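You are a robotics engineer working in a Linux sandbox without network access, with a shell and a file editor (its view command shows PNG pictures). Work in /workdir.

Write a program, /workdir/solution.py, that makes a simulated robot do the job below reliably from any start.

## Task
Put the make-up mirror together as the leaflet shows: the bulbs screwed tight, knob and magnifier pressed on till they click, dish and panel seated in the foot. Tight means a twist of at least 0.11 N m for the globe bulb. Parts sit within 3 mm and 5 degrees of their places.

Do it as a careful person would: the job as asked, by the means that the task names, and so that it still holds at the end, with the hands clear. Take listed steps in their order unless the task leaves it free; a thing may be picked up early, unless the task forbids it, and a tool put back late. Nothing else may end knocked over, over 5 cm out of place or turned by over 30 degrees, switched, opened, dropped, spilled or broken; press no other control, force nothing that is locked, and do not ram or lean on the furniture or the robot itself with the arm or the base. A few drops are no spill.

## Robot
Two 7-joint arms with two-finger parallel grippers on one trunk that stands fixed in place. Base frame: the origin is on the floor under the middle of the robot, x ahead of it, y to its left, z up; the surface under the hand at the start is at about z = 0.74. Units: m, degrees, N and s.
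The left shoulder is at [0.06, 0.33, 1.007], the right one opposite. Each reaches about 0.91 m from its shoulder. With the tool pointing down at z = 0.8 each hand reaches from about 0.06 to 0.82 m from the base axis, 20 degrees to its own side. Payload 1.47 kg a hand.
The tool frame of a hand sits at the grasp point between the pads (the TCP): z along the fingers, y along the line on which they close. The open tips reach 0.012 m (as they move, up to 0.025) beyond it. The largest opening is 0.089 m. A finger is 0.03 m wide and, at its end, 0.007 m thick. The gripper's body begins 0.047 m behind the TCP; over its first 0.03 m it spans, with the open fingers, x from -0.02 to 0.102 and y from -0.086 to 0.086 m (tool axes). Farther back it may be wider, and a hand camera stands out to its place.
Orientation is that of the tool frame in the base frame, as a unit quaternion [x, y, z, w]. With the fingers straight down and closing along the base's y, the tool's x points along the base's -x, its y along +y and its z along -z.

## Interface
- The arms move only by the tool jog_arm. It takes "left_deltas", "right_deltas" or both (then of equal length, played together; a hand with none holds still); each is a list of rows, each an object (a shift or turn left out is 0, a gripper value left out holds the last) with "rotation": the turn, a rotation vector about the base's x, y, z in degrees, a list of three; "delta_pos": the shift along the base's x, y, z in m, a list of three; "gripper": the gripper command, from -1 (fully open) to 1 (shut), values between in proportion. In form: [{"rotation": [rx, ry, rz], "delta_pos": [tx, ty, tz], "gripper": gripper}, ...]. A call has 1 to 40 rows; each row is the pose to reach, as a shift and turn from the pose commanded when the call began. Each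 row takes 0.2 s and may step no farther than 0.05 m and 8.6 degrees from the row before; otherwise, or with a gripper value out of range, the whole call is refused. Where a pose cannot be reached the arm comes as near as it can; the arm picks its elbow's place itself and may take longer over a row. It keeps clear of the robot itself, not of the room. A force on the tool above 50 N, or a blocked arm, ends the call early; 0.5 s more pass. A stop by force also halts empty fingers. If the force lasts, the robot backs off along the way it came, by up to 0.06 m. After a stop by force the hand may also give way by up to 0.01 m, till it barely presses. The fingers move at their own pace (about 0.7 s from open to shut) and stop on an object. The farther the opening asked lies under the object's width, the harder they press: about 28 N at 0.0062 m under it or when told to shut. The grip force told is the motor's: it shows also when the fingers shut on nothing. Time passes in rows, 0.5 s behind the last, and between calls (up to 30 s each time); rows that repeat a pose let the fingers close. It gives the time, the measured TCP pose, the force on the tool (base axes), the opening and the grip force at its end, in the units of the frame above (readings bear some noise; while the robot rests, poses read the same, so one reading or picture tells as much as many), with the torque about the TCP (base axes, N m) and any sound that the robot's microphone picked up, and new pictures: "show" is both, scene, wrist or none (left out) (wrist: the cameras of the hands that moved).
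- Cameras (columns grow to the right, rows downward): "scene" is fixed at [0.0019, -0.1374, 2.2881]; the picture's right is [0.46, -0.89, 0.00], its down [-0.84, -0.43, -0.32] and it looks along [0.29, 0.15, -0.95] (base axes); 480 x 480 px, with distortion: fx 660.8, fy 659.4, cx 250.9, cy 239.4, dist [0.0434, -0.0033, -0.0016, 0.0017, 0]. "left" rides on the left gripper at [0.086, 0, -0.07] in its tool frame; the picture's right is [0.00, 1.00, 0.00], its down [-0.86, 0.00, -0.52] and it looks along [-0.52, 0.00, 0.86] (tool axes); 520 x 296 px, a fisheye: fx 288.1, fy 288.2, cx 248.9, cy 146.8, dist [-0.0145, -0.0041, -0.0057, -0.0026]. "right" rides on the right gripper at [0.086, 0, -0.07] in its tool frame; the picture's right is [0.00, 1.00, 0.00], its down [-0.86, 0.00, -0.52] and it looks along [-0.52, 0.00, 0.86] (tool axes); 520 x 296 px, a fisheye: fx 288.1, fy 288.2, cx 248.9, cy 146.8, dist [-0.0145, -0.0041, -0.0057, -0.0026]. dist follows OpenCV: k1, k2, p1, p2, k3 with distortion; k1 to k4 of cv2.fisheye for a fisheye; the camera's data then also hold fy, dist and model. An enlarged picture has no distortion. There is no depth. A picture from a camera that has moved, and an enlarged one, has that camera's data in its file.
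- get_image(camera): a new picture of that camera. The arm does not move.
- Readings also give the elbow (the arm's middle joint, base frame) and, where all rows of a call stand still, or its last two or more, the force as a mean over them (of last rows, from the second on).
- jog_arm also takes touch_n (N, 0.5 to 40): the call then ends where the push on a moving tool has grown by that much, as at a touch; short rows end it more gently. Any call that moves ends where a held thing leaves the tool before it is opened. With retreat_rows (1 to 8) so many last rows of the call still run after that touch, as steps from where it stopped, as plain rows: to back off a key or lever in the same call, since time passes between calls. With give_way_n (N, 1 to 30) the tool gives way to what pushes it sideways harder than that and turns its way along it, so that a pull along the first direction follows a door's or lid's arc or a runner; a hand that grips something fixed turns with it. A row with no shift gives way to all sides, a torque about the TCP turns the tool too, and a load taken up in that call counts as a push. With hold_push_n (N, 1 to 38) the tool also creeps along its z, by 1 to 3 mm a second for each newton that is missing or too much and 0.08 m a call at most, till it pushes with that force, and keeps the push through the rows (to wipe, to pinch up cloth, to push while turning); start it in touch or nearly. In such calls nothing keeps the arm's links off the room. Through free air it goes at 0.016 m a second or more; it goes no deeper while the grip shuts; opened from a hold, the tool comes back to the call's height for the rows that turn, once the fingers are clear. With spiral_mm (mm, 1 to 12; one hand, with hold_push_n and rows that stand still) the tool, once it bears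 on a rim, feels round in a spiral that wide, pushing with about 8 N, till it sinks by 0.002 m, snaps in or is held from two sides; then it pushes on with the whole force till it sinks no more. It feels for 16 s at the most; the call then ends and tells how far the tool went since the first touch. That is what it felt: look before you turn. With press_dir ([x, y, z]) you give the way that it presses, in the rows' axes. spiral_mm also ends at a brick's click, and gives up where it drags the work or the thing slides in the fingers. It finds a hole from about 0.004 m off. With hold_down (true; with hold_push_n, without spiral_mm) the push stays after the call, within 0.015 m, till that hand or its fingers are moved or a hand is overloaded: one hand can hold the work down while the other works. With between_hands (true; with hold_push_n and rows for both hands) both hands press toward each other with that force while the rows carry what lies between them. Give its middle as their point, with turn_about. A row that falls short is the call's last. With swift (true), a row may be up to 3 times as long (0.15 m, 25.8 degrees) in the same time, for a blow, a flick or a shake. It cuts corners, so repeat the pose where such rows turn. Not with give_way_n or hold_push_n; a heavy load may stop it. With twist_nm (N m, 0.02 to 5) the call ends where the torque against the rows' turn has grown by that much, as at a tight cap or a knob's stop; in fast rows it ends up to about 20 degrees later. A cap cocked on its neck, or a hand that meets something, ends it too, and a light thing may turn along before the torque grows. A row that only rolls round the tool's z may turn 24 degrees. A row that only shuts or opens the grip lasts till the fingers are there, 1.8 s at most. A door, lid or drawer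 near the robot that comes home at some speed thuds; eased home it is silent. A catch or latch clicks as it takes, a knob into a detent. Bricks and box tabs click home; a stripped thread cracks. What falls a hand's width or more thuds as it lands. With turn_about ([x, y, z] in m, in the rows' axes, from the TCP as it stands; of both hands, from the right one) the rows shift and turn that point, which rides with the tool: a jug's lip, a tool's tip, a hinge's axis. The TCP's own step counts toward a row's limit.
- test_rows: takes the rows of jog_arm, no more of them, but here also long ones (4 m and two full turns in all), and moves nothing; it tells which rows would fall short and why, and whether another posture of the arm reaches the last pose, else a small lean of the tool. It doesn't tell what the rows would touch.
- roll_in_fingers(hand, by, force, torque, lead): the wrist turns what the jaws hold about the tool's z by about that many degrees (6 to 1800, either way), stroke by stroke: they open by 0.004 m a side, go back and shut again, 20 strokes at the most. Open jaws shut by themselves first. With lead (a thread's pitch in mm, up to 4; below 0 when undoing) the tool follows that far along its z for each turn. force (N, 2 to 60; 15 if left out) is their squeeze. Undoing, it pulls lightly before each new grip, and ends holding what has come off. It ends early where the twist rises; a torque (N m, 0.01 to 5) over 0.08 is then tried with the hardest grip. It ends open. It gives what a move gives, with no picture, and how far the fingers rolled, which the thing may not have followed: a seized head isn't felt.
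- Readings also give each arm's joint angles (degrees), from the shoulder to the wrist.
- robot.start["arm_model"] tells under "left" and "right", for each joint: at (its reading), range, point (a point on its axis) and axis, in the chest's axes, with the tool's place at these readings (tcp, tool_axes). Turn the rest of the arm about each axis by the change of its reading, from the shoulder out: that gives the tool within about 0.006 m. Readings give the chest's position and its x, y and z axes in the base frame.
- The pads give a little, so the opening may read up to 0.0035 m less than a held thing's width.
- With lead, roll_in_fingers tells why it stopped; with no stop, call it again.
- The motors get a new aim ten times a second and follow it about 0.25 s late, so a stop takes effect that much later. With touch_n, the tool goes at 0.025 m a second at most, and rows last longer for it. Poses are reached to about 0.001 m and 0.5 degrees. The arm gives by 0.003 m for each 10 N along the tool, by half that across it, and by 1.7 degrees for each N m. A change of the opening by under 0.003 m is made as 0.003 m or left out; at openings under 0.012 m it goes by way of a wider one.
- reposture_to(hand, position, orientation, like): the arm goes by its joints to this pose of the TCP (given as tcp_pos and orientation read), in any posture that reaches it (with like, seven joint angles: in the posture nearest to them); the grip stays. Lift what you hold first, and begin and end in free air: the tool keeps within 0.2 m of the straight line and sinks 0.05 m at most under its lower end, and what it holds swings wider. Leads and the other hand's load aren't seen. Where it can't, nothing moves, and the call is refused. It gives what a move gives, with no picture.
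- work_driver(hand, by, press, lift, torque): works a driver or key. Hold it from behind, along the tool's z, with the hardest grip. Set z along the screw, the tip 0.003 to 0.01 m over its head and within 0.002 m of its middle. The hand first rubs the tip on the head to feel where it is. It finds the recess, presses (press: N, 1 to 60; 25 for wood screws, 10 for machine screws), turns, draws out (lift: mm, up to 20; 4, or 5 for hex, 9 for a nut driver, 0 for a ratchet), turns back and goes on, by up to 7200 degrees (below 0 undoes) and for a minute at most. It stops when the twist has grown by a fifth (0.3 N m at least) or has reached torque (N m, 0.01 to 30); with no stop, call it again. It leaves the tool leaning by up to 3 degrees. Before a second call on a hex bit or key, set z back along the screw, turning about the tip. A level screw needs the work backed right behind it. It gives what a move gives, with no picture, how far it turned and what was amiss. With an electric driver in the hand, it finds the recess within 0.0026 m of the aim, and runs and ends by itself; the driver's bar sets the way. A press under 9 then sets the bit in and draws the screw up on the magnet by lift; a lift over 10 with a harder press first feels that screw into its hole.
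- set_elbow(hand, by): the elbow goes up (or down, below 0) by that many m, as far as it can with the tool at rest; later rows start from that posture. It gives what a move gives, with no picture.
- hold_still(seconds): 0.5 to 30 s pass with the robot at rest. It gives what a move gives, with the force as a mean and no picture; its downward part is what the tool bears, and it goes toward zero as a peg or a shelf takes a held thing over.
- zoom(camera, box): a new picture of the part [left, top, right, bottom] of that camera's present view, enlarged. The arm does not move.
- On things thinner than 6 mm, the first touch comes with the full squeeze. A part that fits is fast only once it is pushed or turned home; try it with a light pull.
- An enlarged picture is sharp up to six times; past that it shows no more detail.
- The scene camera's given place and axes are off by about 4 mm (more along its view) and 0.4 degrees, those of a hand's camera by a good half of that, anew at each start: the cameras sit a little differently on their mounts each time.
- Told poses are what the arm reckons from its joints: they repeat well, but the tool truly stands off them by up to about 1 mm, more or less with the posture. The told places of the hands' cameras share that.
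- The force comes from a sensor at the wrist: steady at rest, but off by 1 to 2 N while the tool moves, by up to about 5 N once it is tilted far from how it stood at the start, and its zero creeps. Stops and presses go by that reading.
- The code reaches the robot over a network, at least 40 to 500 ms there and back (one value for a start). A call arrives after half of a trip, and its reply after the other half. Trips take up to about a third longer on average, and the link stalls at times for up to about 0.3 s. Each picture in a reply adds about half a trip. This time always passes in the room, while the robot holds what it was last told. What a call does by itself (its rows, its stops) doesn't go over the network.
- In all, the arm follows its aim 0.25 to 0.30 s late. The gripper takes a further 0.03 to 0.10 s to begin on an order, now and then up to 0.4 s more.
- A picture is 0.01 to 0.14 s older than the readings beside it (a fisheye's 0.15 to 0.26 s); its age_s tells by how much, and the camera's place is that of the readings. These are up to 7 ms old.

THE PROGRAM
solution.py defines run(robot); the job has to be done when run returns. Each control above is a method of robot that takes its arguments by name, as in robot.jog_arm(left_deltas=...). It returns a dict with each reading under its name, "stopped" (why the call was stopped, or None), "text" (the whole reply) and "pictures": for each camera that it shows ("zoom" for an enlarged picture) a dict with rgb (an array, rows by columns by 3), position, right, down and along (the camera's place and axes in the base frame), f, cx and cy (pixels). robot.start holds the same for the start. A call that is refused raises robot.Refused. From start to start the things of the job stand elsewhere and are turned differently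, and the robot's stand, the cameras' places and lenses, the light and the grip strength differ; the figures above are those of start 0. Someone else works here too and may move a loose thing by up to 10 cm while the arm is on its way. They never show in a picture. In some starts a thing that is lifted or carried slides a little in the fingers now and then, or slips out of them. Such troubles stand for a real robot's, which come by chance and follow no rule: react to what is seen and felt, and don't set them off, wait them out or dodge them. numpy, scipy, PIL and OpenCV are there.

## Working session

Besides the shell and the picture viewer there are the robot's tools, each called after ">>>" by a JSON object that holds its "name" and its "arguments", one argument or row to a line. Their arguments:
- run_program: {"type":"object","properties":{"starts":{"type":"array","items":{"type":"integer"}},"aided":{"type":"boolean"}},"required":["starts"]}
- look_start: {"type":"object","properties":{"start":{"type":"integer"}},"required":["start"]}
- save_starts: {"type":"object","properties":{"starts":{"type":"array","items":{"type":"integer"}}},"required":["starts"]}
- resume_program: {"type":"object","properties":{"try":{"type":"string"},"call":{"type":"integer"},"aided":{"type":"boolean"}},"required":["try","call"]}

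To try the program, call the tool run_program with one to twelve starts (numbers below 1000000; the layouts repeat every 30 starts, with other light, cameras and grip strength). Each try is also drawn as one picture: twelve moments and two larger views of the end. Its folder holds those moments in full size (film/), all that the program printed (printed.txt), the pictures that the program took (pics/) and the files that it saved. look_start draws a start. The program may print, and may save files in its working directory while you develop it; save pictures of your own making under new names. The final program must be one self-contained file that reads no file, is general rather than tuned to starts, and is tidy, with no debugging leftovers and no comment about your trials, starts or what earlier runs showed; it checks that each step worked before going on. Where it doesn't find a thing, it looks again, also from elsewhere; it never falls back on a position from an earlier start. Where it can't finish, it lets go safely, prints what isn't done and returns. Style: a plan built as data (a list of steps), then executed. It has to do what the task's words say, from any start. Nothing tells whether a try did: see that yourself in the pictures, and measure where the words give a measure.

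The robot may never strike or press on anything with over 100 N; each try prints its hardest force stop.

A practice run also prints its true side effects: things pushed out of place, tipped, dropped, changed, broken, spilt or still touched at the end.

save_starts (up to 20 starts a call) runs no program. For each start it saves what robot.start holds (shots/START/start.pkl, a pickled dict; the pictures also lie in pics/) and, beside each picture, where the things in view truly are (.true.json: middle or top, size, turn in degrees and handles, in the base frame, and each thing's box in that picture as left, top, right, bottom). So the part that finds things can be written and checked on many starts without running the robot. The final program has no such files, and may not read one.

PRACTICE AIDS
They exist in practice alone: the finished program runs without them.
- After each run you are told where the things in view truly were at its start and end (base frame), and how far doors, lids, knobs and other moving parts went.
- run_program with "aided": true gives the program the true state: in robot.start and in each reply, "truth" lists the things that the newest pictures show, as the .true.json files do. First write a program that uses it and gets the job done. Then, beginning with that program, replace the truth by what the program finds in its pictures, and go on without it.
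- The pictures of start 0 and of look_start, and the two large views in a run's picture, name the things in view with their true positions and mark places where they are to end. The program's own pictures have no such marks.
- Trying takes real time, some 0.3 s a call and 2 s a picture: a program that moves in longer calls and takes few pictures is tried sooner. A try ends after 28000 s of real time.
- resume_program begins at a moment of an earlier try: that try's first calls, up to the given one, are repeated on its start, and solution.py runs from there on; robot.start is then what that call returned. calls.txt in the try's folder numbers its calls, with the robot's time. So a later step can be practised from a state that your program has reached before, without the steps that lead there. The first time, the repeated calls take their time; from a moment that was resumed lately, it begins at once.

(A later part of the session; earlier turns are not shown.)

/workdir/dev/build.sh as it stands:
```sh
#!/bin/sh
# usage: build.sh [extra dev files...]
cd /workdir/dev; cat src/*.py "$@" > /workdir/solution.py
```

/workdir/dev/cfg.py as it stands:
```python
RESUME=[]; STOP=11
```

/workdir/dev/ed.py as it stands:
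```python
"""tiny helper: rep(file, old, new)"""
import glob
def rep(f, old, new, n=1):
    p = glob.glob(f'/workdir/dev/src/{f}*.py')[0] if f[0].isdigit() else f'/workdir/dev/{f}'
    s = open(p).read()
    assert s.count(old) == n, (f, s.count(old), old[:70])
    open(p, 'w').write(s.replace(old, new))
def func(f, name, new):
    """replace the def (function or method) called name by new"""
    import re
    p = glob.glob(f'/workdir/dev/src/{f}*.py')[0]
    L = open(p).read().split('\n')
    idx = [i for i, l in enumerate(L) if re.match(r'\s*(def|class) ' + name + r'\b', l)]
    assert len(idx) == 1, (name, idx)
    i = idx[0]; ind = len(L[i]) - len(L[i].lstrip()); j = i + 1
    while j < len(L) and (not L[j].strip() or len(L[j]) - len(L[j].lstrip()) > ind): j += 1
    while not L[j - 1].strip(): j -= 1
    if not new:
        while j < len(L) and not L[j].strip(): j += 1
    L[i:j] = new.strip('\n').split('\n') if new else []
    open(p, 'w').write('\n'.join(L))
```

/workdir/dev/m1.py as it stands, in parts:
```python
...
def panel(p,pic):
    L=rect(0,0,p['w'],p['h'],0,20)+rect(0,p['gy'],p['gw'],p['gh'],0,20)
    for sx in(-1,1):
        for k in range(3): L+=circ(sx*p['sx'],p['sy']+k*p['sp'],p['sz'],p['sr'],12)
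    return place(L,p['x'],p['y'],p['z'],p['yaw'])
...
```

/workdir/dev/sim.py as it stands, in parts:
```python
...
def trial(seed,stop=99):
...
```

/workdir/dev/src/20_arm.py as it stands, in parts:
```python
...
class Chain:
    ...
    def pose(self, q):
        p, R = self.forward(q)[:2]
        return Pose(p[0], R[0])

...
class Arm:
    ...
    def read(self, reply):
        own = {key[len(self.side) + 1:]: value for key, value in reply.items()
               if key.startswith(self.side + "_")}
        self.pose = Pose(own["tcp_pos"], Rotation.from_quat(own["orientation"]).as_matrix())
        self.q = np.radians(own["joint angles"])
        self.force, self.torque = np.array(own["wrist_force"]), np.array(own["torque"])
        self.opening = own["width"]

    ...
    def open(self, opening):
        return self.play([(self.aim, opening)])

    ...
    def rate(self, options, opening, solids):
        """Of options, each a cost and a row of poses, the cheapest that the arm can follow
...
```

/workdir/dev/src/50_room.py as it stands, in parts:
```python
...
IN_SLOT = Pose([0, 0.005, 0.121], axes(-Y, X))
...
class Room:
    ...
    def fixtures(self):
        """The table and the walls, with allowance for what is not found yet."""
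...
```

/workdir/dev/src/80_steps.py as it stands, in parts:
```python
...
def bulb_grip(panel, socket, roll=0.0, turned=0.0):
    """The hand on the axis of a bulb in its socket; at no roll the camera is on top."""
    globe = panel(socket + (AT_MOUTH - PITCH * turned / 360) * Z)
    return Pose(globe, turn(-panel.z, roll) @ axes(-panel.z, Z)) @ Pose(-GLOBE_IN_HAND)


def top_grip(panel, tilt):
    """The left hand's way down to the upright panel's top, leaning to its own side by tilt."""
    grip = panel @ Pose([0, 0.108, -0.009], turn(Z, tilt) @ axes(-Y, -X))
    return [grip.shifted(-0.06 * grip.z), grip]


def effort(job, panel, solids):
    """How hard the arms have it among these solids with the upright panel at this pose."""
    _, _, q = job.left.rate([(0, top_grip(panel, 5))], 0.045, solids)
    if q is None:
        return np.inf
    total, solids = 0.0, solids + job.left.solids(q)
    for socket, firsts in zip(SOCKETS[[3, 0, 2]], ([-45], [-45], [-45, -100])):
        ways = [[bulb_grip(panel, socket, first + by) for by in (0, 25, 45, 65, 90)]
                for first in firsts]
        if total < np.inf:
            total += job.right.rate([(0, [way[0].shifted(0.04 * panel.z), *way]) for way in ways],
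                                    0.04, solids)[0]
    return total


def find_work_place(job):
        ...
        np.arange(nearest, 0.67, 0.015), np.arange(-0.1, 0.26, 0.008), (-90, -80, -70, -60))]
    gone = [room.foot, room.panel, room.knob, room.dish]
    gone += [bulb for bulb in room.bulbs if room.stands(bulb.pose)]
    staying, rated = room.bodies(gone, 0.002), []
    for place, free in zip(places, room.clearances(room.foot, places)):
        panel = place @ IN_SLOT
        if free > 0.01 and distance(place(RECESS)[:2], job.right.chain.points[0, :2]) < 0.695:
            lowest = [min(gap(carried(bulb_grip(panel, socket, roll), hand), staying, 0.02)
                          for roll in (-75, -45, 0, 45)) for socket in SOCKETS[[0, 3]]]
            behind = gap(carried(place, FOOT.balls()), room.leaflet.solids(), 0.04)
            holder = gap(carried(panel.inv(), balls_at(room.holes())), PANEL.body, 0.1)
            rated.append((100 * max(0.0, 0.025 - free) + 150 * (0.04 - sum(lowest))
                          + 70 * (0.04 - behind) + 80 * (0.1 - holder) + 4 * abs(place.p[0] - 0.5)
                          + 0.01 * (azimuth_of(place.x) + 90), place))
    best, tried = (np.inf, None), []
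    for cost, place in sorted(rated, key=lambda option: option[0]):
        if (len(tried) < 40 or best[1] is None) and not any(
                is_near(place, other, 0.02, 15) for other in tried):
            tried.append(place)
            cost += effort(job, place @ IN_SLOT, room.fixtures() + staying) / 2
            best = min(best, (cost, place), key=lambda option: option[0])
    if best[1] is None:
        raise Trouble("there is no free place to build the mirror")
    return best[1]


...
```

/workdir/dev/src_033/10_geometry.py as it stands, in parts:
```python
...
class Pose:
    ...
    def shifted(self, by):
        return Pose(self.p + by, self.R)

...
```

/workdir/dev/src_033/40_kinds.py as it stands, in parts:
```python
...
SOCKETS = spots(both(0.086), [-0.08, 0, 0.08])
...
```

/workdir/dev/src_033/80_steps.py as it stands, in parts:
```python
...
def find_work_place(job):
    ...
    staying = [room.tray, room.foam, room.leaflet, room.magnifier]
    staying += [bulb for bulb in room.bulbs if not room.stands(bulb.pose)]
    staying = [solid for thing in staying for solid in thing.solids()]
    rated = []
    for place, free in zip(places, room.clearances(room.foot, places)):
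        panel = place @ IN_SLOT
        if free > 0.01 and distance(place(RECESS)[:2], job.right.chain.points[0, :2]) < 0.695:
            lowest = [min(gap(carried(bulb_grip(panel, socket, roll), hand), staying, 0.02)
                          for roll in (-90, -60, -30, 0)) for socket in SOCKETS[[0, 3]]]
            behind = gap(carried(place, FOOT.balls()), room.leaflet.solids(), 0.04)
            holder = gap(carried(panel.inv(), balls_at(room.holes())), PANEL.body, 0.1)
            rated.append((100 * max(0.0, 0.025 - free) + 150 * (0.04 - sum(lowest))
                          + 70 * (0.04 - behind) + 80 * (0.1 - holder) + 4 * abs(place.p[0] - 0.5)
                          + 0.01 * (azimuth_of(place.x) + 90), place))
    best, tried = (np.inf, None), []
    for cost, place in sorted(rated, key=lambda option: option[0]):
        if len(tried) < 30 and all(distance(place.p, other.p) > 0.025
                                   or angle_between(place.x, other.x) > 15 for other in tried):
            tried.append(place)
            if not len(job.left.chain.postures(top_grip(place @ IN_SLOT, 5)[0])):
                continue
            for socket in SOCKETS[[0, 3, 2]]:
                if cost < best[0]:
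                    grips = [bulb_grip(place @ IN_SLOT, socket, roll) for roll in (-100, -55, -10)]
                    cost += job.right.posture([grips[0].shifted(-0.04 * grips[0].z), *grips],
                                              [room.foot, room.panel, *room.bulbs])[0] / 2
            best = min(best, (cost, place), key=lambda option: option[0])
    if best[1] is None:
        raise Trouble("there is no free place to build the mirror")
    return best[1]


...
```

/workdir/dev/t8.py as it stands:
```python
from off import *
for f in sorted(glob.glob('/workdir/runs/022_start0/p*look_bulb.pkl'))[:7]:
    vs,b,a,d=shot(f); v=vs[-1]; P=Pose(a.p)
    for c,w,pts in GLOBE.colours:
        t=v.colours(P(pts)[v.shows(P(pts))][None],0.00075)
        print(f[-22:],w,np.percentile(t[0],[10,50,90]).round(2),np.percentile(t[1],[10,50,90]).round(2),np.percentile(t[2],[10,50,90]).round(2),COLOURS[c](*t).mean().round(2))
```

```bash
cd /workdir/dev; sed -n 118,200p src/20_arm.py; cat /tmp/t8.py; nproc
```

```text
        q, good = self.solve(pose, seeds)
        q[:, ::2] = (q[:, ::2] + np.pi) % (2 * np.pi) - np.pi
        q = q[good & (self.slack(q) > 4)]
        return q[np.unique(np.round(q, 1) + 0.0, axis=0, return_index=True)[1]]

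    def link_balls(self, q):
        """Balls round the upper arm, elbow, forearm and wrist; the joints bulge outward."""
        _, _, points, directions = self.forward(q)
        shoulder, elbow, wrist = points[0, [1, 3, 5]]
        at_shoulder, at_elbow, at_wrist = np.sign(shoulder[1]) * directions[0, [1, 3, 5]]
        along = unit(directions[0, 4] * (directions[0, 4] @ (wrist - elbow)))
        root, neck = wrist - 0.26 * along, wrist - 0.125 * along
        return np.vstack([
            balls_at(np.linspace(shoulder, points[0, 2], 5)[1:], 0.058),
            balls_at(np.linspace(shoulder - 0.09 * at_shoulder, (shoulder + elbow) / 2, 3), 0.06),
            balls_at(np.linspace(elbow, elbow + 0.085 * at_elbow, 3), 0.055),
            balls_at(np.linspace(elbow + 0.085 * at_elbow, root + 0.04 * at_elbow, 3)[1:], 0.052),
            balls_at(np.linspace(root, neck, 4), 0.052),
            balls_at(np.linspace(neck + 0.03 * at_wrist, wrist + 0.07 * at_wrist, 3), 0.042),
            balls_at(np.linspace(wrist, wrist + 0.035 * at_wrist, 2), 0.047)])


class Arm:
    """One arm: its readings, its camera and its moves."""

    def __init__(self, robot, side, room):
        self.robot, self.side, self.room = robot, side, room
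        self.chain = Chain(robot.start, side)
        self.first_picture = robot.start["pictures"][side]
        self.column = drum(0.07, (0, self.chain.points[0, 2]), self.chain.points[0, :2])
        self.wood = None                # the table's tints as this camera sees them
        self.lens = Pose()              # how the camera truly sits, against its told place
        self.held = None                # the thing that it carries
        self.width = 0.0                # how wide that is between the pads
        self.way_out = None             # the free pose from which it went in among things
        self.snaps = 0                  # how many catches it has heard
        self.still = True               # whether the robot has rested since it last moved
        self.chosen = None              # the end of the way that it chose last
        self.failed = []                # the ends of ways on which the present step has failed
        self.other = None
        self.read(robot.start)
        self.aim = self.pose            # the pose last commanded

    def read(self, reply):
        own = {key[len(self.side) + 1:]: value for key, value in reply.items()
               if key.startswith(self.side + "_")}
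        self.pose = Pose(own["tcp_pos"], Rotation.from_quat(own["orientation"]).as_matrix())
        self.q = np.radians(own["joint angles"])
        self.force, self.torque = np.array(own["wrist_force"]), np.array(own["torque"])
        self.opening = own["width"]

    def call(self, control, **arguments):
        try:
            reply = getattr(self.robot, control)(**arguments)
        except self.robot.Refused as refusal:
            raise Trouble(f"{control} was refused: {refusal}") from None
        if self.side + "_tcp_pos" in reply:
            self.read(reply)
            self.other.read(reply)
        self.still = self.other.still = control not in ("jog_arm", "reposture_to")
        self.snaps += "snap" in reply["text"].partition("heard:")[2]
        return reply

    def rest(self, seconds=0.5):
        return self.call("hold_still", seconds=seconds)

    # Straight moves.

    def play(self, rows, **options):
        """Plays rows of (pose, opening or None). Returns the reply of the last call."""
        for first in range(0, len(rows), 40):
            deltas = []
            for pose, opening in rows[first:first + 40]:
                deltas.append({"delta_pos": (pose.p - self.aim.p).tolist(),
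                               "rotation": self.aim.turn_to(pose).tolist()})
                if opening is not None:
                    deltas[-1]["gripper"] = float(np.clip(1 - 2 * opening / FULL_OPENING, -1, 1))
            reply = self.call("jog_arm", **{self.side + "_deltas": deltas}, **options)
            if "out of reach" in reply["text"]:
                self.aim = self.pose
                raise Trouble(f"the {self.side} hand fell short of a pose")
            if reply["stopped"]:
                self.aim = self.pose
import sys,os; os.environ['KEEP']='1'; sys.argv=sys.argv[:1]+sys.argv[1:]
src=open('/workdir/dev/sim.py').read().split("if __name__")[0]; exec(src)
def why(arm,options,opening=None,skip=()):
    room=arm.room; hands=arm.balls(opening),arm.balls(opening,loaded=False); solids=arm.obstacles(skip)
    names=['table','back','wall']+[t.name for t in (*room.things,room.foam) if t not in [*skip,arm.held] for s in t.solids()]; names+=['other']*(len(solids)-len(names))
    for c,poses in options:
        g=np.min([gaps(carried(p,hands[i>0]),solids,0.012) for i,p in enumerate(poses)],axis=0); k=g.argmin()
        msg=f'gap {names[k]} {g[k]*1000:.0f}'
        if g[k]>0.001:
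            q=arm.chain.postures(poses[0]); n0=len(q); good=np.ones(n0,bool); tr=[q]
            if n0:
                for p in poses[1:]:
                    q2,ok=arm.chain.solve(p,tr[-1]); good&=ok&(arm.chain.slack(q2)>4)&(np.abs(q2-tr[-1]).max(axis=1)<1.2); tr.append(q2)
            msg+=f' postures {n0} follow {good.sum()}'
            for way in np.stack(tr,axis=1)[good][:4] if n0 else []:
                L=arm.chain.link_balls(way[0]); gg=gaps(L,solids,.06); msg+=f' [{np.degrees(way[0]).round()} {names[gg.argmin()]} {gg.min()*1000:.0f} col {gap(L[-7:],[arm.column])*1000:.0f}]'
        print(f'  {c:.1f}',poses[-1].p,poses[-1].x,msg)
_go=Arm.go; LAST=[]
def go(self,options,opening=None,skip=()):
    options=list(options)
    try: return _go(self,options,opening,skip)
    except NoRoom as e:
        LAST[:]=[sys._getframe(1).f_code.co_name,str(e),self,options,opening,skip]; raise
Arm.go=go; ATTEMPTS=1
for seed in map(int,sys.argv[1:]):
    job=trial(seed); room=job.room
    print('tray',room.tray.pose.p,azimuth_of(room.tray.pose.x),'wall',room.wall,'leaflet',room.leaflet.pose.p)
    for t in room.things[4:]:
        if not t.carrier or t.carrier is job.right: print('   ',t.name,t.pose.p,room.tray.pose.inv()(t.pose.p),t.pose.z,'held'*bool(t.carrier))
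    if LAST: print(LAST[:2],len(LAST[3])); why(LAST[2],LAST[3][::1+len(LAST[3])//25],*LAST[4:])
2
```

```bash
cd /workdir/dev; python3 - <<'EOF'
from ed import *
func('80','effort','''def effort(job, panel, solids):
    """How hard the arms have it among these solids with the upright panel at this pose."""
    _, _, q = job.left.rate([(0, top_grip(panel, 5))], 0.045, solids)
    if q is None:
        return np.inf
    total, solids = 0.0, solids + job.left.solids(q)
    for socket, (span, turned) in product(SOCKETS[[3, 0, 2]], ((90, 0), (45, 1080))):
        ways = [[bulb_grip(panel, socket, last - by, turned) for by in (span, span / 2, 0)]
                for last in (-15, 0, 20)]
        if total < np.inf:
            total += job.right.rate([(0, [way[0].shifted(0.04 * panel.z), *way]) for way in ways],
                                    0.04, solids)[0]
    return total
''')
rep('80','for roll in (-75, -45, 0, 45))','for roll in (-90, -60, -30, 0))')
rep('80','''            cost += effort(job, place @ IN_SLOT, room.fixtures() + staying) / 2
''','''            if cost < best[0]:
                cost += effort(job, place @ IN_SLOT, room.fixtures() + staying) / 4
''')
EOF
cat > /tmp/many.py <<'EOF'
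import sys
src=open('/workdir/dev/sim.py').read().split("if __name__")[0]; exec(src)
for s in sys.argv[1:]: trial(int(s))
EOF
(python3 /tmp/many.py 65 81 10 73 93 > /tmp/a.txt 2>&1 & python3 /tmp/many.py 108 111 118 1 105 > /tmp/b.txt 2>&1; wait); cat /tmp/a.txt /tmp/b.txt
```

```text
65 ok 28s moves 547 stand [0. 0.] foam 0.45,0.40,-100 work 0.51,0.12,-90
81 ok 27s moves 538 stand [0. 0.] foam 0.40,0.39,-92 work 0.53,0.15,-90
10 ok 27s moves 578 stand [ 0.15 -0.1 ] foam 0.56,0.26,-81 work 0.49,0.02,-90
73 ok 31s moves 644 stand [0.15 0.  ] foam 0.52,0.35,-74 work 0.48,0.10,-80
93 ok 25s moves 597 stand [ 0.15 -0.1 ] foam 0.57,0.25,-68 work 0.57,-0.00,-90
108 ok 30s moves 630 stand [ 0.  -0.1] foam 0.38,0.25,-91 work 0.57,0.02,-90
111 ok 29s moves 532 stand [0.05 0.  ] foam 0.48,0.35,-76 work 0.59,0.12,-90
118 ok 29s moves 547 stand [ 0.05 -0.1 ] foam 0.46,0.25,-82 work 0.62,0.02,-90
1 ok 37s moves 571 stand [ 0.05 -0.05] foam 0.43,0.33,-75 work 0.51,0.10,-80
105 ok 41s moves 606 stand [ 0.05 -0.05] foam 0.44,0.31,-72 work 0.59,0.08,-90
```

```bash
cd /workdir/dev; (nohup python3 sim.py 0 60 > /tmp/s0.txt 2>&1 &) ; (nohup python3 sim.py 60 120 > /tmp/s1.txt 2>&1 &) ; cat go.sh dev.py; ls /workdir/runs | tail -8
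```

```text
#!/bin/bash
# go.sh [run:step[:stop] ...] : build with the harness ; STOP=n env for plain runs
cd /workdir/dev; R=""
for a in "$@"; do IFS=: read r s e <<< "$a"; R="$R('$r',$s,${e:-99}),"; echo -n "$r "; grep "== step $s " /workdir/runs/$r/log.txt; done
echo "RESUME=[$R]; STOP=${STOP:-99}" > cfg.py
sh build.sh dev.py; python3 -m py_compile /workdir/solution.py


# ======== development harness (not part of the final program)
import pickle as _pk, sys as _sys, types as _ty, time as _tm, os as _os, traceback as _tb
_LOG = open('log.txt', 'w', buffering=1)
_N = [0, 0.0]; _TR = [None]
def _log(*a): _LOG.write(' '.join(map(str, a)) + '\n')
def _f(v, k=4): return '[' + ' '.join(f'{x:.{k}f}' for x in np.ravel(v)) + ']'
_call0 = Arm.call
def _call(self, control, **k):
    try: r = _call0(self, control, **k)
    except Trouble as e:
        _log('   REFUSED', e, _f(np.degrees(self.q), 0), _f(k.get('like', []), 0), _f(k.get('position', []), 3)); raise
    _TR[0] = r.get('truth', _TR[0])
    _N[0] += 1; _N[1] = r.get('clock', _N[1])
    if control in ('jog_arm', 'reposture_to'):
        ex = [l[:200] for l in r['text'].split('\n') if l and not l.startswith(('left_', 'right_', 'chest', 'clock', 'stops so')) and 'allow a turn' not in l and 'as much as was asked' not in l] + ['STOP'] * bool(r['stopped'])
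        o = {a: (round(b, 3) if isinstance(b, float) else b) for a, b in k.items() if a not in ('hand', 'position', 'orientation', 'like', 'left_deltas', 'right_deltas', 'press_dir')}
        _log(f'   .{_N[0]} {_N[1]:.0f}s {self.side[0]} {control[:3]}', _f(self.pose.p), f'w{self.opening:.4f} F', _f(self.force, 1), f'Tz{self.torque @ self.pose.z:.2f}', _f(np.degrees(self.q), 0) if control[0] == 'r' else f'j7 {np.degrees(self.q[6]):.0f}', o or '', *ex)
    return r
Arm.call = _call
def _overlay(name, views, thing):
    for i, v in enumerate(views):
        im = (255 * (v.rgb[..., ::-1] / 255) ** .7).astype(np.uint8).copy()
        P, T = thing.kind.outline(v, thing.pose); body = thing.kind.body; P = thing.pose(P); P = P[v.shows(P, [b.moved(thing.pose) for b in body])]
        for p in v.pixels(P): cv2.circle(im, (int(p[0] * 16), int(p[1] * 16)), 14, (0, 255, 0), -1, cv2.LINE_AA, 4)
        cv2.imwrite(f'v{_N[0]:04d}_{name}_{thing.name}{i}.jpg', im)
_fit0 = fit; _last = []
def fit(outline, guess, views, *a, **k):
    f = _fit0(outline, guess, views, *a, **k); _last.append((f, views)); del _last[:-20]; return f
def _wrap(name):
    f0 = getattr(Job, name)
    def f(self, arm, thing, *a, **k):
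        before = thing.pose; del _last[:]; ok = 'FAIL'
        try:
            r = f0(self, arm, thing, *a, **k); ok = ''; return r
        finally:
            d = (arm.pose.R.T if thing.carrier is arm else np.eye(3))
            _log(f'  {name} {ok} #{_N[0]} {thing.name}', _f(thing.pose.p), 'd', _f(1000 * d @ (thing.pose.p - before.p), 1), 'rot', _f(d @ before.turn_to(thing.pose), 1) if thing.kind.period else _f(thing.pose.z, 2), 'm', _f([x[0].match for x in _last[:6]], 2), 'seen', _f([x[0].seen for x in _last[:1]], 2))
            if _last:
                _overlay(name + ok, _last[-1][1], thing)
                _pk.dump(dict(before=(before.p, before.R), after=(thing.pose.p, thing.pose.R), held=thing.carrier is arm, truth=_TR[0], views=[dict(png=cv2.imencode('.png', v.picture['rgb'])[1], pic={k: x for k, x in v.picture.items() if k != 'rgb'}, tool=(v.tool.p, v.tool.R), opening=v.opening, lens=(arm.lens.p, arm.lens.R), wood=v.wood) for v in _last[-1][1]]), open(f'p{_N[0]:04d}_{name}_{thing.name}.pkl', 'wb'))
    setattr(Job, name, f)
_wrap('look'); _wrap('measure'); _wrap('confirm')
_rate0 = Arm.rate
def _rate(self, options, *a, **k):
    t = _tm.time(); options = list(options); r = _rate0(self, options, *a, **k)
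    if len(options) > 40 or r[0] > 8: _log(f'  rate {_sys._getframe(1).f_back and _sys._getframe(2).f_code.co_name} {len(options)} options cost {r[0]:.1f} {_tm.time() - t:.1f}s', *([_f(r[1][-1].z, 2), _f(r[1][-1].x, 2)] if r[1] else []))
    return r
Arm.rate = _rate
_stock0 = take_stock
def take_stock(job, arm, view, target):
    t = _tm.time(); m = job.room.missing(); _stock0(job, arm, view, target)
    if m: _log(f'  stock {_tm.time() - t:.0f}s wall {job.room.wall:.3f}', *[f'{x.name} {_f(x.pose.p, 3)} {azimuth_of(x.pose.z if x.kind is BULB else x.pose.x):.0f}' for x in m if not x.lost])
_i0 = insert
def insert(arm, seat, way, lead, force):
    n = _N[0]; s = _i0(arm, seat, way, lead, force); d = arm.held.pose.p - seat.p
    _log(f'  insert {arm.held.name} lead {lead:.3f} short {1000 * s:.1f} lateral', _f(1000 * (d - (d @ way) * way), 1), 'calls', _N[0] - n); return s
_t0 = tighten
def tighten(job, bulb, socket):
    _t0(job, bulb, socket); _log(f'  tight after {bulb.turned:.0f}')
def print(*a): _log('!!', *a); _sys.stdout.write(' '.join(map(str, a)) + '\n')
_KINDS = {n: v for n, v in globals().items() if isinstance(v, Kind)}
def _io(robot, name, job=None):
    m = _ty.ModuleType(Job.__module__); m.__dict__.update(globals()); keep = _sys.modules.get(Job.__module__); _sys.modules[Job.__module__] = m
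    class P(_pk.Pickler):
        def persistent_id(s, o): return 'robot' if o is robot else next((n for n, v in _KINDS.items() if v is o), None) if isinstance(o, Kind) else None
    class U(_pk.Unpickler):
        def persistent_load(s, i): return robot if i == 'robot' else _KINDS[i]
        def find_class(s, mod, n): return globals()[n] if n in globals() and isinstance(globals()[n], type) and not mod.startswith(('numpy', 'scipy')) else super().find_class(mod, n)
    try:
        if job is None: return U(open(name, 'rb')).load()
        P(open(name, 'wb')).dump(job)
    finally:
        if keep: _sys.modules[Job.__module__] = keep
exec(open('/workdir/dev/cfg.py').read())
_run0, _attempt0, _Job0 = run, attempt, Job
def attempt(job, step):
    i = PLAN.index(step)
    if RESUME and not RESUME[1] <= i <= (RESUME[2:] or [99])[0] or i > STOP: return True
    _io(job.right.robot, f'state{i}.pkl', (job, _N[0]))
    _log(f'== step {i} {step.name} at call {_N[0]} {_N[1]:.0f}s real {_tm.time() - _T0:.0f}')
    return _attempt0(job, step)
def run(robot):
    global _T0
    _T0 = _tm.time()
    global RESUME
    if RESUME:
        saved = [(r, *_io(robot, f'/workdir/runs/{r[0]}/state{r[1]}.pkl')) for r in RESUME]
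        RESUME, job, _N[0] = min(saved, key=lambda s: distance(s[1].right.pose.p, robot.start['right_tcp_pos']) + distance(s[1].left.pose.p, robot.start['left_tcp_pos']))
        def init(self, robot):
            self.__dict__.update(job.__dict__)
            for a in (self.left, self.right): a.read(robot.start)
        Job.__init__ = init
    try: _run0(robot)
    except Exception: _log(_tb.format_exc()); raise
    _log(f'== end {_N[0]} calls {_N[1]:.0f}s real {_tm.time() - _T0:.0f}')
033_start25
033_start26
033_start27
033_start28
033_start29
035_start23
035_start25
035_start28
```

```bash
cd /workdir/dev; ./go.sh 035_start25:5:6 035_start28:5:6 035_start23:11:12
```

```text
035_start25 == step 5 seat the panel at call 134 200s real 261
035_start28 == step 5 seat the panel at call 122 189s real 254
035_start23 == step 11 screw in bulb 5 at call 514 894s real 1839
```

>>> {"name": "resume_program", "arguments": {
  "try": "035_start25",
  "call": 134
}}

```text
start 25: the program ran to its end; ended at 294 s after 52 calls; force stops 0; side effects: vm panel is still touched; picture: runs/036_start25/film.png
truly, at the start (base frame, m): mirror foot middle [0.537, 0.123, 0.762], turned 155.0 degrees; mirror panel middle [0.504, 0.404, 0.782], turned -100.0 degrees; pink ring dish middle [0.626, -0.113, 0.752], turned -37.0 degrees; globe bulb middle [0.417, -0.05, 0.771], turned 90.0 degrees; globe bulb middle [0.479, -0.05, 0.771], turned 90.0 degrees; globe bulb middle [0.541, -0.051, 0.771], turned 90.0 degrees; globe bulb middle [0.462, -0.183, 0.76], turned 139.0 degrees; globe bulb middle [0.645, -0.26, 0.756], turned 64.0 degrees; globe bulb middle [0.54, -0.152, 0.76], turned 83.0 degrees; dimmer knob middle [0.4, -0.178, 0.752], turned 90.0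 degrees; round magnifier middle [0.467, -0.257, 0.747], turned -172.0 degrees; blue parts tray middle [0.478, -0.122, 0.749], turned -90.0 degrees; foam mirror rest middle [0.518, 0.402, 0.755], turned -100.0 degrees; mirror leaflet middle [0.819, 0.124, 0.873], turned -77.0 degrees
truly, at the end (base frame, m): mirror foot middle [0.557, 0.147, 0.762], turned -90.0 degrees; mirror panel middle [0.568, 0.147, 0.882], turned -90.0 degrees; pink ring dish middle [0.528, 0.183, 0.78], turned -90.0 degrees; globe bulb middle [0.417, -0.05, 0.771], turned 90.0 degrees; globe bulb middle [0.479, -0.05, 0.771], turned 90.0 degrees; globe bulb middle [0.541, -0.051, 0.771], turned 90.0 degrees; globe bulb middle [0.473, -0.167, 0.761], turned 57.0 degrees; globe bulb middle [0.645, -0.26, 0.756], turned 64.0 degrees; globe bulb middle [0.575, -0.166, 0.761], turned -22.0 degrees; dimmer knob middle [0.527, 0.111, 0.785], turned 119.0 degrees; round magnifier middle [0.467, -0.257, 0.747], turned -172.0 degrees; mirror leaflet middle [0.819, 0.124, 0.873], turned -77.0 degrees; blue parts tray middle [0.478, -0.122, 0.749], turned -90.0 degrees; foam mirror rest middle [0.519, 0.402, 0.755], turned -99.0 degrees
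The mirror is put together.
```

```bash
cd /workdir; cut -c1-220 runs/036_start25/log.txt
```

```text
== step 5 seat the panel at call 134 0s real 0
   .135 203s r rep [0.3299 -0.2503 1.0806] w0.0427 F [-0.3 0.1 0.9] Tz0.01 [-7 -40 16 131 10 88 140] 
   .136 206s l rep [0.5014 0.3893 0.9861] w0.0703 F [0.0 0.0 -0.2] Tz0.01 [-2 6 0 106 -11 83 161] 
  look  #138 panel [0.5187 0.4013 0.7880] d [-0.0 -0.2 -0.0] rot [-0.0 -0.0 -0.0] m [0.92 0.92] seen [0.91]
   .139 210s l jog [0.5018 0.3882 0.9862] w0.0536 F [0.1 0.1 0.0] Tz0.01 j7 162 
   .140 215s l rep [0.5816 0.5337 0.8941] w0.0536 F [0.1 -0.1 -0.1] Tz0.02 [-37 58 -0 50 37 113 -46] 
  measure  #142 panel [0.5180 0.4012 0.7880] d [-0.7 -0.1 0.0] rot [-0.0 0.0 -0.1] m [0.94 0.94] seen [0.85]
   .143 218s l jog [0.5780 0.5179 0.8120] w0.0536 F [0.2 -0.2 -0.2] Tz0.02 j7 -52 
   .144 223s l jog [0.5713 0.4777 0.7846] w0.0536 F [0.0 -0.1 0.2] Tz0.02 j7 -54 {'touch_n': 5}
   .145 224s l jog [0.5712 0.4780 0.7949] w0.0536 F [0.2 -0.3 -2.1] Tz0.05 j7 -53 
   .146 226s l jog [0.5709 0.4790 0.8064] w0.0536 F [0.0 0.0 -1.9] Tz-0.02 j7 -52 
   .147 227s l jog [0.5706 0.4801 0.8184] w0.0536 F [-0.1 -0.5 -2.1] Tz-0.00 j7 -50 
   .148 228s l jog [0.5714 0.4799 0.8332] w0.0536 F [0.6 -0.2 -1.8] Tz-0.04 j7 -47 
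   .149 230s l jog [0.5720 0.4822 0.8282] w0.0441 F [0.1 -0.8 -1.8] Tz-0.04 j7 -46 
   .150 231s l jog [0.5721 0.4846 0.8238] w0.0343 F [-0.2 -1.2 -2.1] Tz-0.05 j7 -46 
   .151 232s l jog [0.5729 0.4866 0.8191] w0.0245 F [-0.3 -0.8 -2.0] Tz-0.04 j7 -46 
   .152 232s l jog [0.5724 0.4875 0.8166] w0.0185 F [-0.3 0.3 -1.2] Tz-0.04 j7 -46 
   .153 234s l jog [0.5724 0.4870 0.8165] w0.0178 F [-1.3 -1.0 0.8] Tz-0.06 j7 -45 
   .154 237s l jog [0.5733 0.4882 0.8763] w0.0178 F [0.1 -0.4 -4.8] Tz0.17 j7 -43 
   .155 239s l jog [0.4558 0.4944 1.0186] w0.0178 F [0.2 -0.5 -4.8] Tz0.15 j7 -46 
   .156 243s l jog [0.4556 0.4943 1.0187] w0.0178 F [0.2 0.0 -5.5] Tz-0.04 j7 -131 
   .157 245s l rep [0.5719 0.2466 0.9859] w0.0178 F [0.2 -0.3 -4.6] Tz-0.05 [-33 31 16 106 71 98 -136] 
  rate aim_camera 48 options cost 1.7 0.5s [0.43 0.24 -0.87] [-0.90 0.11 -0.42]
   .158 251s r rep [0.4141 0.1108 0.9595] w0.0427 F [0.0 -0.1 0.5] Tz-0.00 [34 4 19 124 -29 28 -100] 
  rate aim_camera 48 options cost 1.1 0.2s [0.87 0.39 -0.30] [0.49 -0.69 0.53]
   .161 255s r rep [0.4291 0.0253 0.9182] w0.0427 F [-1.2 0.0 1.3] Tz-0.00 [35 -1 18 147 -140 44 -146] 
  measure  #163 foot [0.5564 0.1465 0.7756] d [-0.9 -0.2 0.6] rot [-0.0 -0.0 0.0] m [0.89 0.91] seen [0.76]
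  measure  #163 panel [0.5623 0.1444 0.9451] d [-1.0 -2.1 -0.8] rot [0.7 -0.3 0.1] m [0.90 0.90 0.34 0.31 0.28 0.90] seen [0.65]
   .164 258s l jog [0.5713 0.2495 0.9696] w0.0178 F [0.0 -0.4 -4.6] Tz-0.05 j7 -137 
   .165 259s l jog [0.5727 0.2492 0.9705] w0.0178 F [0.0 -0.4 -4.7] Tz-0.06 j7 -137 
  measure  #167 panel [0.5613 0.1464 0.9312] d [-0.0 -0.1 0.6] rot [-0.3 0.0 -0.0] m [0.88 0.88] seen [0.65]
   .168 261s l jog [0.5719 0.2491 0.9677] w0.0178 F [-0.1 -0.4 -4.7] Tz-0.05 j7 -137 
   .169 262s l jog [0.5724 0.2495 0.9664] w0.0178 F [0.0 -0.4 -4.7] Tz-0.04 j7 -137 
   .170 267s l jog [0.5727 0.2497 0.9359] w0.0178 F [-0.3 -0.6 -3.3] Tz-0.07 j7 -140 {'touch_n': 6} STOP
  insert panel lead 0.027 short 0.0 lateral [0.5 0.3 0.0] calls 3
   .171 268s l jog [0.5727 0.2497 0.9359] w0.0374 F [0.0 -0.4 -0.2] Tz-0.05 j7 -140 
   .172 270s l jog [0.5727 0.3094 0.9354] w0.0374 F [0.2 -0.6 -0.3] Tz-0.05 j7 -138 
== step 6 steady the mirror at call 172 270s real 93
   .173 271s l rep [0.5726 0.3098 1.1555] w0.0374 F [-0.2 0.0 -0.1] Tz-0.05 [-37 22 13 93 75 111 -116] 
   .174 275s l rep [0.4540 0.1837 1.0847] w0.0374 F [0.1 -0.3 0.1] Tz0.05 [-7 -0 17 98 18 97 51] 
   .175 277s l rep [0.5707 0.1464 1.0642] w0.0374 F [0.0 0.0 -0.3] Tz0.01 [19 13 1 85 -0 82 110] 
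   .176 278s l jog [0.5704 0.1462 1.0642] w0.0448 F [-0.3 -0.1 -0.3] Tz0.01 j7 110 
   .177 285s l jog [0.5705 0.1465 1.0045] w0.0448 F [-0.1 -0.3 -0.1] Tz0.00 j7 110 {'touch_n': 5}
   .178 286s l jog [0.5705 0.1465 1.0048] w0.0178 F [0.0 -0.2 -0.1] Tz0.00 j7 110 
   .179 287s l jog [0.5707 0.1465 1.0048] w0.0178 F [-0.2 0.1 2.8] Tz0.00 j7 110 
   .180 288s l jog [0.5709 0.1465 1.0048] w0.0178 F [-0.5 0.1 3.9] Tz-0.01 j7 110 
  rate aim_camera 48 options cost 0.3 0.0s [0.90 0.34 -0.27] [0.43 -0.70 0.57]
   .181 289s r rep [0.4219 0.0360 0.9577] w0.0427 F [-0.8 -0.1 1.3] Tz-0.00 [36 -5 20 145 -128 44 -156] 
  rate aim_camera 48 options cost 1.0 0.2s [0.43 0.24 -0.87] [-0.90 0.11 -0.42]
   .184 293s r rep [0.4186 0.1097 1.0012] w0.0427 F [-0.1 -0.1 0.7] Tz-0.01 [35 1 18 120 -23 34 -107] 
  measure  #186 panel [0.5614 0.1465 0.8958] d [0.1 0.0 -0.8] rot [-0.1 0.0 -0.2] m [0.86 0.86 0.86 0.26 0.26] seen [0.71]
!! The mirror is put together.
== end 186 calls 294s real 122
```

View /workdir/runs/036_start25/film.png

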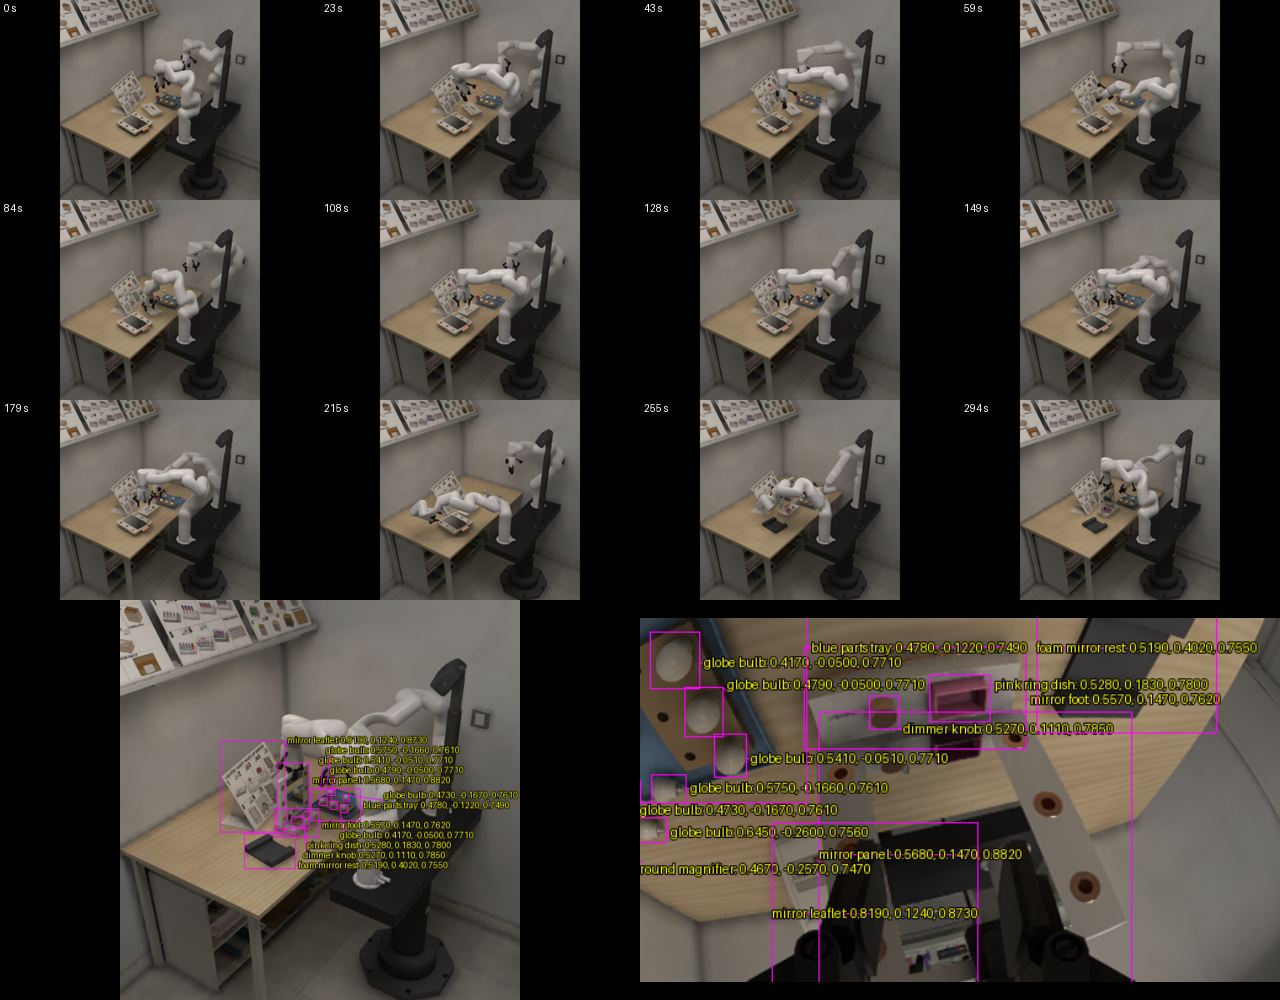

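>>> {"name": "resume_program", "arguments": {
  "try": "035_start28",
  "call": 122
}}

```text
start 28: the program ran to its end; ended at 287 s after 50 calls; force stops 0; side effects: vm panel is still touched; picture: runs/037_start28/film.png
truly, at the start (base frame, m): mirror foot middle [0.409, 0.135, 0.762], turned 132.0 degrees; mirror panel middle [0.454, 0.43, 0.782], turned -110.0 degrees; pink ring dish middle [0.466, -0.321, 0.752], turned 71.0 degrees; globe bulb middle [0.386, -0.053, 0.771], turned 90.0 degrees; globe bulb middle [0.448, -0.053, 0.771], turned 90.0 degrees; globe bulb middle [0.51, -0.053, 0.771], turned 90.0 degrees; globe bulb middle [0.386, -0.11, 0.771], turned 90.0 degrees; globe bulb middle [0.588, -0.234, 0.754], turned -16.0 degrees; globe bulb middle [0.544, -0.117, 0.763], turned 117.0 degrees; dimmer knob middle [0.37, -0.181, 0.752], turned 90.0 degrees; round magnifier middle [0.506, -0.193, 0.751], turned -93.0 degrees; blue parts tray middle [0.448, -0.125, 0.749], turned -90.0 degrees
truly, at the end (base frame, m): mirror foot middle [0.556, 0.149, 0.762], turned -90.0 degrees; mirror panel middle [0.568, 0.149, 0.882], turned -90.0 degrees; pink ring dish middle [0.526, 0.185, 0.78], turned 90.0 degrees; globe bulb middle [0.386, -0.053, 0.771], turned 90.0 degrees; globe bulb middle [0.448, -0.053, 0.771], turned 90.0 degrees; globe bulb middle [0.51, -0.053, 0.771], turned 90.0 degrees; globe bulb middle [0.386, -0.11, 0.771], turned 90.0 degrees; globe bulb middle [0.588, -0.234, 0.754], turned -16.0 degrees; globe bulb middle [0.544, -0.117, 0.763], turned 119.0 degrees; dimmer knob middle [0.526, 0.113, 0.785], turned 120.0 degrees; round magnifier middle [0.506, -0.193, 0.751], turned -93.0 degrees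; mirror leaflet middle [0.764, 0.177, 0.873], turned -93.0 degrees; blue parts tray middle [0.448, -0.125, 0.749], turned -90.0 degrees; foam mirror rest middle [0.468, 0.427, 0.755], turned -110.0 degrees
The mirror is put together.
```

```bash
cd /workdir; cut -c1-200 runs/037_start28/log.txt | head -45; cat /tmp/s0.txt /tmp/s1.txt | cut -c1-250
```

```text
== step 5 seat the panel at call 122 0s real 0
   .123 192s r rep [0.3298 -0.2502 1.0801] w0.0428 F [0.4 0.4 -0.4] Tz0.00 [-7 -40 16 131 10 88 140] 
   .124 195s l rep [0.4529 0.4238 0.9865] w0.0704 F [0.1 0.3 0.1] Tz0.00 [-14 -0 3 112 -3 84 169] 
  look  #126 panel [0.4670 0.4244 0.7880] d [0.4 0.6 -0.0] rot [0.0 -0.0 0.1] m [0.91 0.91] seen [0.89]
   .127 198s l jog [0.4526 0.4242 0.9865] w0.0536 F [0.0 0.1 -0.1] Tz0.00 j7 169 
   .128 203s l rep [0.5532 0.5441 0.8945] w0.0536 F [-0.2 0.3 0.3] Tz-0.01 [-39 64 4 40 29 122 -50] 
  measure  #130 panel [0.4658 0.4243 0.7880] d [-1.2 -0.1 0.0] rot [-0.0 0.0 -0.1] m [0.93 0.93] seen [0.85]
   .131 206s l jog [0.5462 0.5277 0.8126] w0.0536 F [-0.2 0.2 0.5] Tz-0.01 j7 -58 
   .132 212s l jog [0.5321 0.4895 0.7833] w0.0536 F [0.1 0.3 0.0] Tz-0.01 j7 -62 {'touch_n': 5}
   .133 213s l jog [0.5320 0.4899 0.7942] w0.0536 F [0.6 0.6 -1.8] Tz-0.03 j7 -61 
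   .134 214s l jog [0.5321 0.4908 0.8064] w0.0540 F [0.2 0.5 -1.8] Tz-0.03 j7 -59 
   .135 216s l jog [0.5323 0.4916 0.8178] w0.0536 F [-0.7 0.4 -1.5] Tz-0.05 j7 -56 
   .136 217s l jog [0.5320 0.4915 0.8321] w0.0540 F [0.0 0.1 -1.5] Tz-0.03 j7 -51 
   .137 218s l jog [0.5336 0.4936 0.8279] w0.0440 F [0.4 -0.3 -1.8] Tz-0.00 j7 -50 
   .138 219s l jog [0.5341 0.4957 0.8235] w0.0344 F [0.1 -0.3 -1.3] Tz-0.03 j7 -50 
   .139 220s l jog [0.5346 0.4976 0.8191] w0.0248 F [-0.2 0.1 -1.4] Tz-0.01 j7 -50 
   .140 222s l jog [0.5343 0.4981 0.8164] w0.0188 F [1.2 1.2 2.0] Tz-0.02 j7 -48 
   .141 223s l jog [0.5340 0.4979 0.8168] w0.0184 F [0.3 0.8 1.7] Tz-0.15 j7 -49 
   .142 227s l jog [0.5358 0.4987 0.8757] w0.0180 F [-0.3 0.6 -4.3] Tz0.15 j7 -47 
   .143 230s l jog [0.4717 0.5045 1.0183] w0.0180 F [-0.1 0.6 -4.3] Tz0.16 j7 -40 
   .144 234s l jog [0.4714 0.5048 1.0182] w0.0180 F [0.3 0.3 -4.3] Tz-0.02 j7 -124 
   .145 235s l rep [0.5704 0.2493 0.9859] w0.0180 F [0.2 0.4 -4.3] Tz-0.02 [-46 34 31 106 65 92 -134] 
  rate aim_camera 48 options cost 1.7 0.5s [0.43 0.24 -0.87] [-0.90 0.12 -0.41]
   .146 242s r rep [0.4135 0.1117 0.9588] w0.0428 F [0.8 0.0 -0.9] Tz-0.00 [33 4 21 124 -29 28 -100] 
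  rate aim_camera 48 options cost 1.1 0.2s [0.87 0.40 -0.30] [0.50 -0.69 0.52]
   .149 246s r rep [0.4292 0.0275 0.9178] w0.0428 F [1.1 0.0 -1.6] Tz0.01 [33 -0 19 146 -140 44 -145] 
  measure  #151 foot [0.5574 0.1491 0.7741] d [1.0 -0.1 -0.9] rot [0.0 -0.0 0.0] m [0.95 0.95] seen [0.70]
  measure  #151 panel [0.5624 0.1452 0.9457] d [1.2 -3.9 -0.2] rot [-1.1 -0.1 0.1] m [0.39 0.89 0.26 0.25 0.24 0.38] seen [0.65]
   .152 250s l jog [0.5696 0.2522 0.9712] w0.0180 F [-0.1 0.2 -4.2] Tz-0.04 j7 -135 
   .153 250s l jog [0.5708 0.2530 0.9714] w0.0180 F [-0.1 -0.2 -4.3] Tz-0.03 j7 -135 
  measure  #155 panel [0.5634 0.1504 0.9291] d [-0.0 0.9 -0.2] rot [-0.0 -0.0 0.0] m [0.91 0.91] seen [0.66]
   .156 253s l jog [0.5703 0.2519 0.9688] w0.0180 F [0.0 0.3 -4.3] Tz-0.03 j7 -134 
   .157 257s l jog [0.5703 0.2522 0.9372] w0.0180 F [0.4 0.0 -2.8] Tz0.01 j7 -138 {'touch_n': 6} STOP
  insert panel lead 0.027 short -0.2 lateral [0.0 0.3 0.0] calls 2
   .158 258s l jog [0.5704 0.2518 0.9374] w0.0376 F [0.3 0.4 0.5] Tz-0.04 j7 -137 
   .159 260s l jog [0.5695 0.3127 0.9385] w0.0376 F [0.2 0.3 0.5] Tz-0.03 j7 -136 
== step 6 steady the mirror at call 159 260s real 89
   .160 263s l rep [0.5692 0.3135 1.1574] w0.0376 F [0.3 0.0 0.3] Tz-0.04 [-48 22 26 93 70 108 -115] 
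   .161 268s l rep [0.4576 0.1890 1.0842] w0.0376 F [0.4 0.0 0.3] Tz0.00 [-18 -1 27 99 18 96 50] 
   .162 270s l rep [0.5717 0.1497 1.0632] w0.0376 F [0.1 0.1 -0.1] Tz0.00 [6 14 16 85 -4 82 112] 
   .163 271s l jog [0.5718 0.1495 1.0634] w0.0448 F [0.3 0.3 0.1] Tz-0.01 j7 112 
   .164 278s l jog [0.5711 0.1493 1.0030] w0.0448 F [0.4 0.2 0.2] Tz0.00 j7 112 {'touch_n': 5}
   .165 279s l jog [0.5711 0.1493 1.0033] w0.0180 F [0.1 0.2 0.3] Tz0.00 j7 112 
   .166 280s l jog [0.5712 0.1493 1.0033] w0.0180 F [-0.5 0.7 4.3] Tz-0.00 j7 112 
  rate aim_camera 48 options cost 0.3 0.0s [0.90 0.34 -0.28] [0.44 -0.70 0.57]
0 ok 46s moves 565 stand [ 0.15 -0.05] foam 0.59,0.38,-85 work 0.50,0.11,-70
1 ok 37s moves 571 stand [ 0.05 -0.05] foam 0.43,0.33,-75 work 0.51,0.10,-80
2 ok 25s moves 543 stand [0.15 0.  ] foam 0.57,0.41,-104 work 0.48,0.16,-70
3 ok 29s moves 538 stand [0.15 0.  ] foam 0.51,0.38,-91 work 0.54,0.15,-90
4 ok 28s moves 529 stand [ 0.1 -0.1] foam 0.52,0.28,-76 work 0.62,0.04,-90
5 ok 28s moves 540 stand [ 0.1  -0.05] foam 0.45,0.33,-94 work 0.55,0.09,-90
6 ok 45s moves 589 stand [ 0.05 -0.05] foam 0.51,0.35,-82 work 0.53,0.10,-90
7 ok 41s moves 597 stand [ 0.15 -0.05] foam 0.53,0.37,-113 work 0.51,0.11,-70
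8 ok 35s moves 527 stand [0.1 0. ] foam 0.54,0.38,-93 work 0.53,0.15,-90
9 ok 49s moves 648 stand [ 0.05 -0.1 ] foam 0.48,0.33,-73 work 0.50,0.07,-90
10 ok 28s moves 578 stand [ 0.15 -0.1 ] foam 0.56,0.26,-81 work 0.49,0.02,-90
11 ok 34s moves 555 stand [0. 0.] foam 0.37,0.43,-110 work 0.51,0.16,-80
12 ok 40s moves 586 stand [0.1 0. ] foam 0.49,0.37,-82 work 0.50,0.13,-80
13 ok 42s moves 611 stand [ 0.15 -0.1 ] foam 0.51,0.33,-85 work 0.51,0.08,-90
14 ok 43s moves 642 stand [ 0.   -0.05] foam 0.42,0.34,-78 work 0.51,0.09,-90
15 ok 26s moves 546 stand [ 0.15 -0.05] foam 0.56,0.31,-80 work 0.52,0.08,-80
16 ok 37s moves 590 stand [ 0.1  -0.05] foam 0.52,0.30,-73 work 0.63,0.06,-90
17 ok 34s moves 558 stand [ 0.1 -0.1] foam 0.47,0.28,-93 work 0.61,0.04,-90
18 ok 34s moves 566 stand [0.15 0.  ] foam 0.61,0.40,-83 work 0.53,0.15,-80
19 ok 37s moves 544 stand [0.1 0. ] foam 0.48,0.41,-77 work 0.46,0.15,-70
20 ok 35s moves 669 stand [0.15 0.  ] foam 0.54,0.35,-108 work 0.49,0.11,-80
21 ok 42s moves 561 stand [ 0.05 -0.05] foam 0.47,0.38,-94 work 0.53,0.11,-90
22 ok 50s moves 606 stand [0.15 0.  ] foam 0.55,0.43,-74 work 0.49,0.15,-70
60 ok 45s moves 571 stand [0. 0.] foam 0.44,0.39,-68 work 0.53,0.12,-90
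61 ok 46s moves 536 stand [0.05 0.  ] foam 0.45,0.43,-67 work 0.48,0.18,-70
62 ok 40s moves 564 stand [ 0.05 -0.05] foam 0.48,0.38,-89 work 0.53,0.12,-90
63 ok 32s moves 637 stand [ 0.05 -0.05] foam 0.42,0.31,-96 work 0.50,0.07,-90
64 ok 34s moves 592 stand [ 0.1 -0.1] foam 0.54,0.25,-68 work 0.61,0.01,-80
65 ok 31s moves 547 stand [0. 0.] foam 0.45,0.40,-100 work 0.51,0.12,-90
66 ok 44s moves 642 stand [ 0.15 -0.1 ] foam 0.55,0.32,-108 work 0.50,0.04,-90
67 ok 36s moves 561 stand [0.15 0.  ] foam 0.56,0.38,-99 work 0.47,0.15,-70
68 ok 36s moves 619 stand [0.05 0.  ] foam 0.51,0.41,-107 work 0.42,0.17,-70
69 ok 38s moves 589 stand [ 0.   -0.05] foam 0.40,0.37,-88 work 0.53,0.09,-90
70 ok 36s moves 577 stand [0.1 0. ] foam 0.53,0.39,-103 work 0.45,0.15,-70
71 ok 33s moves 548 stand [0.15 0.  ] foam 0.52,0.35,-89 work 0.49,0.12,-90
72 ok 35s moves 579 stand [ 0.15 -0.1 ] foam 0.58,0.27,-87 work 0.62,0.04,-90
73 ok 32s moves 644 stand [0.15 0.  ] foam 0.52,0.35,-74 work 0.48,0.10,-80
74 ok 27s moves 597 stand [ 0.  -0.1] foam 0.41,0.29,-113 work 0.56,0.03,-90
75 ok 36s moves 544 stand [0.1 0. ] foam 0.55,0.41,-70 work 0.56,0.16,-80
76 ok 34s moves 548 stand [ 0.1  -0.05] foam 0.46,0.32,-87 work 0.60,0.10,-80
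77 ok 29s moves 616 stand [ 0.   -0.05] foam 0.38,0.33,-76 work 0.50,0.09,-90
78 ok 37s moves 576 stand [0.1 0. ] foam 0.49,0.40,-96 work 0.46,0.15,-70
79 ok 34s moves 627 stand [ 0.  -0.1] foam 0.36,0.26,-91 work 0.53,0.02,-90
80 ok 32s moves 535 stand [ 0.15 -0.05] foam 0.56,0.32,-84 work 0.62,0.08,-80
81 ok 30s moves 538 stand [0. 0.] foam 0.40,0.39,-92 work 0.53,0.15,-90
82 ok 50s moves 657 stand [ 0.1 -0.1] foam 0.49,0.33,-103 work 0.51,0.05,-90
```

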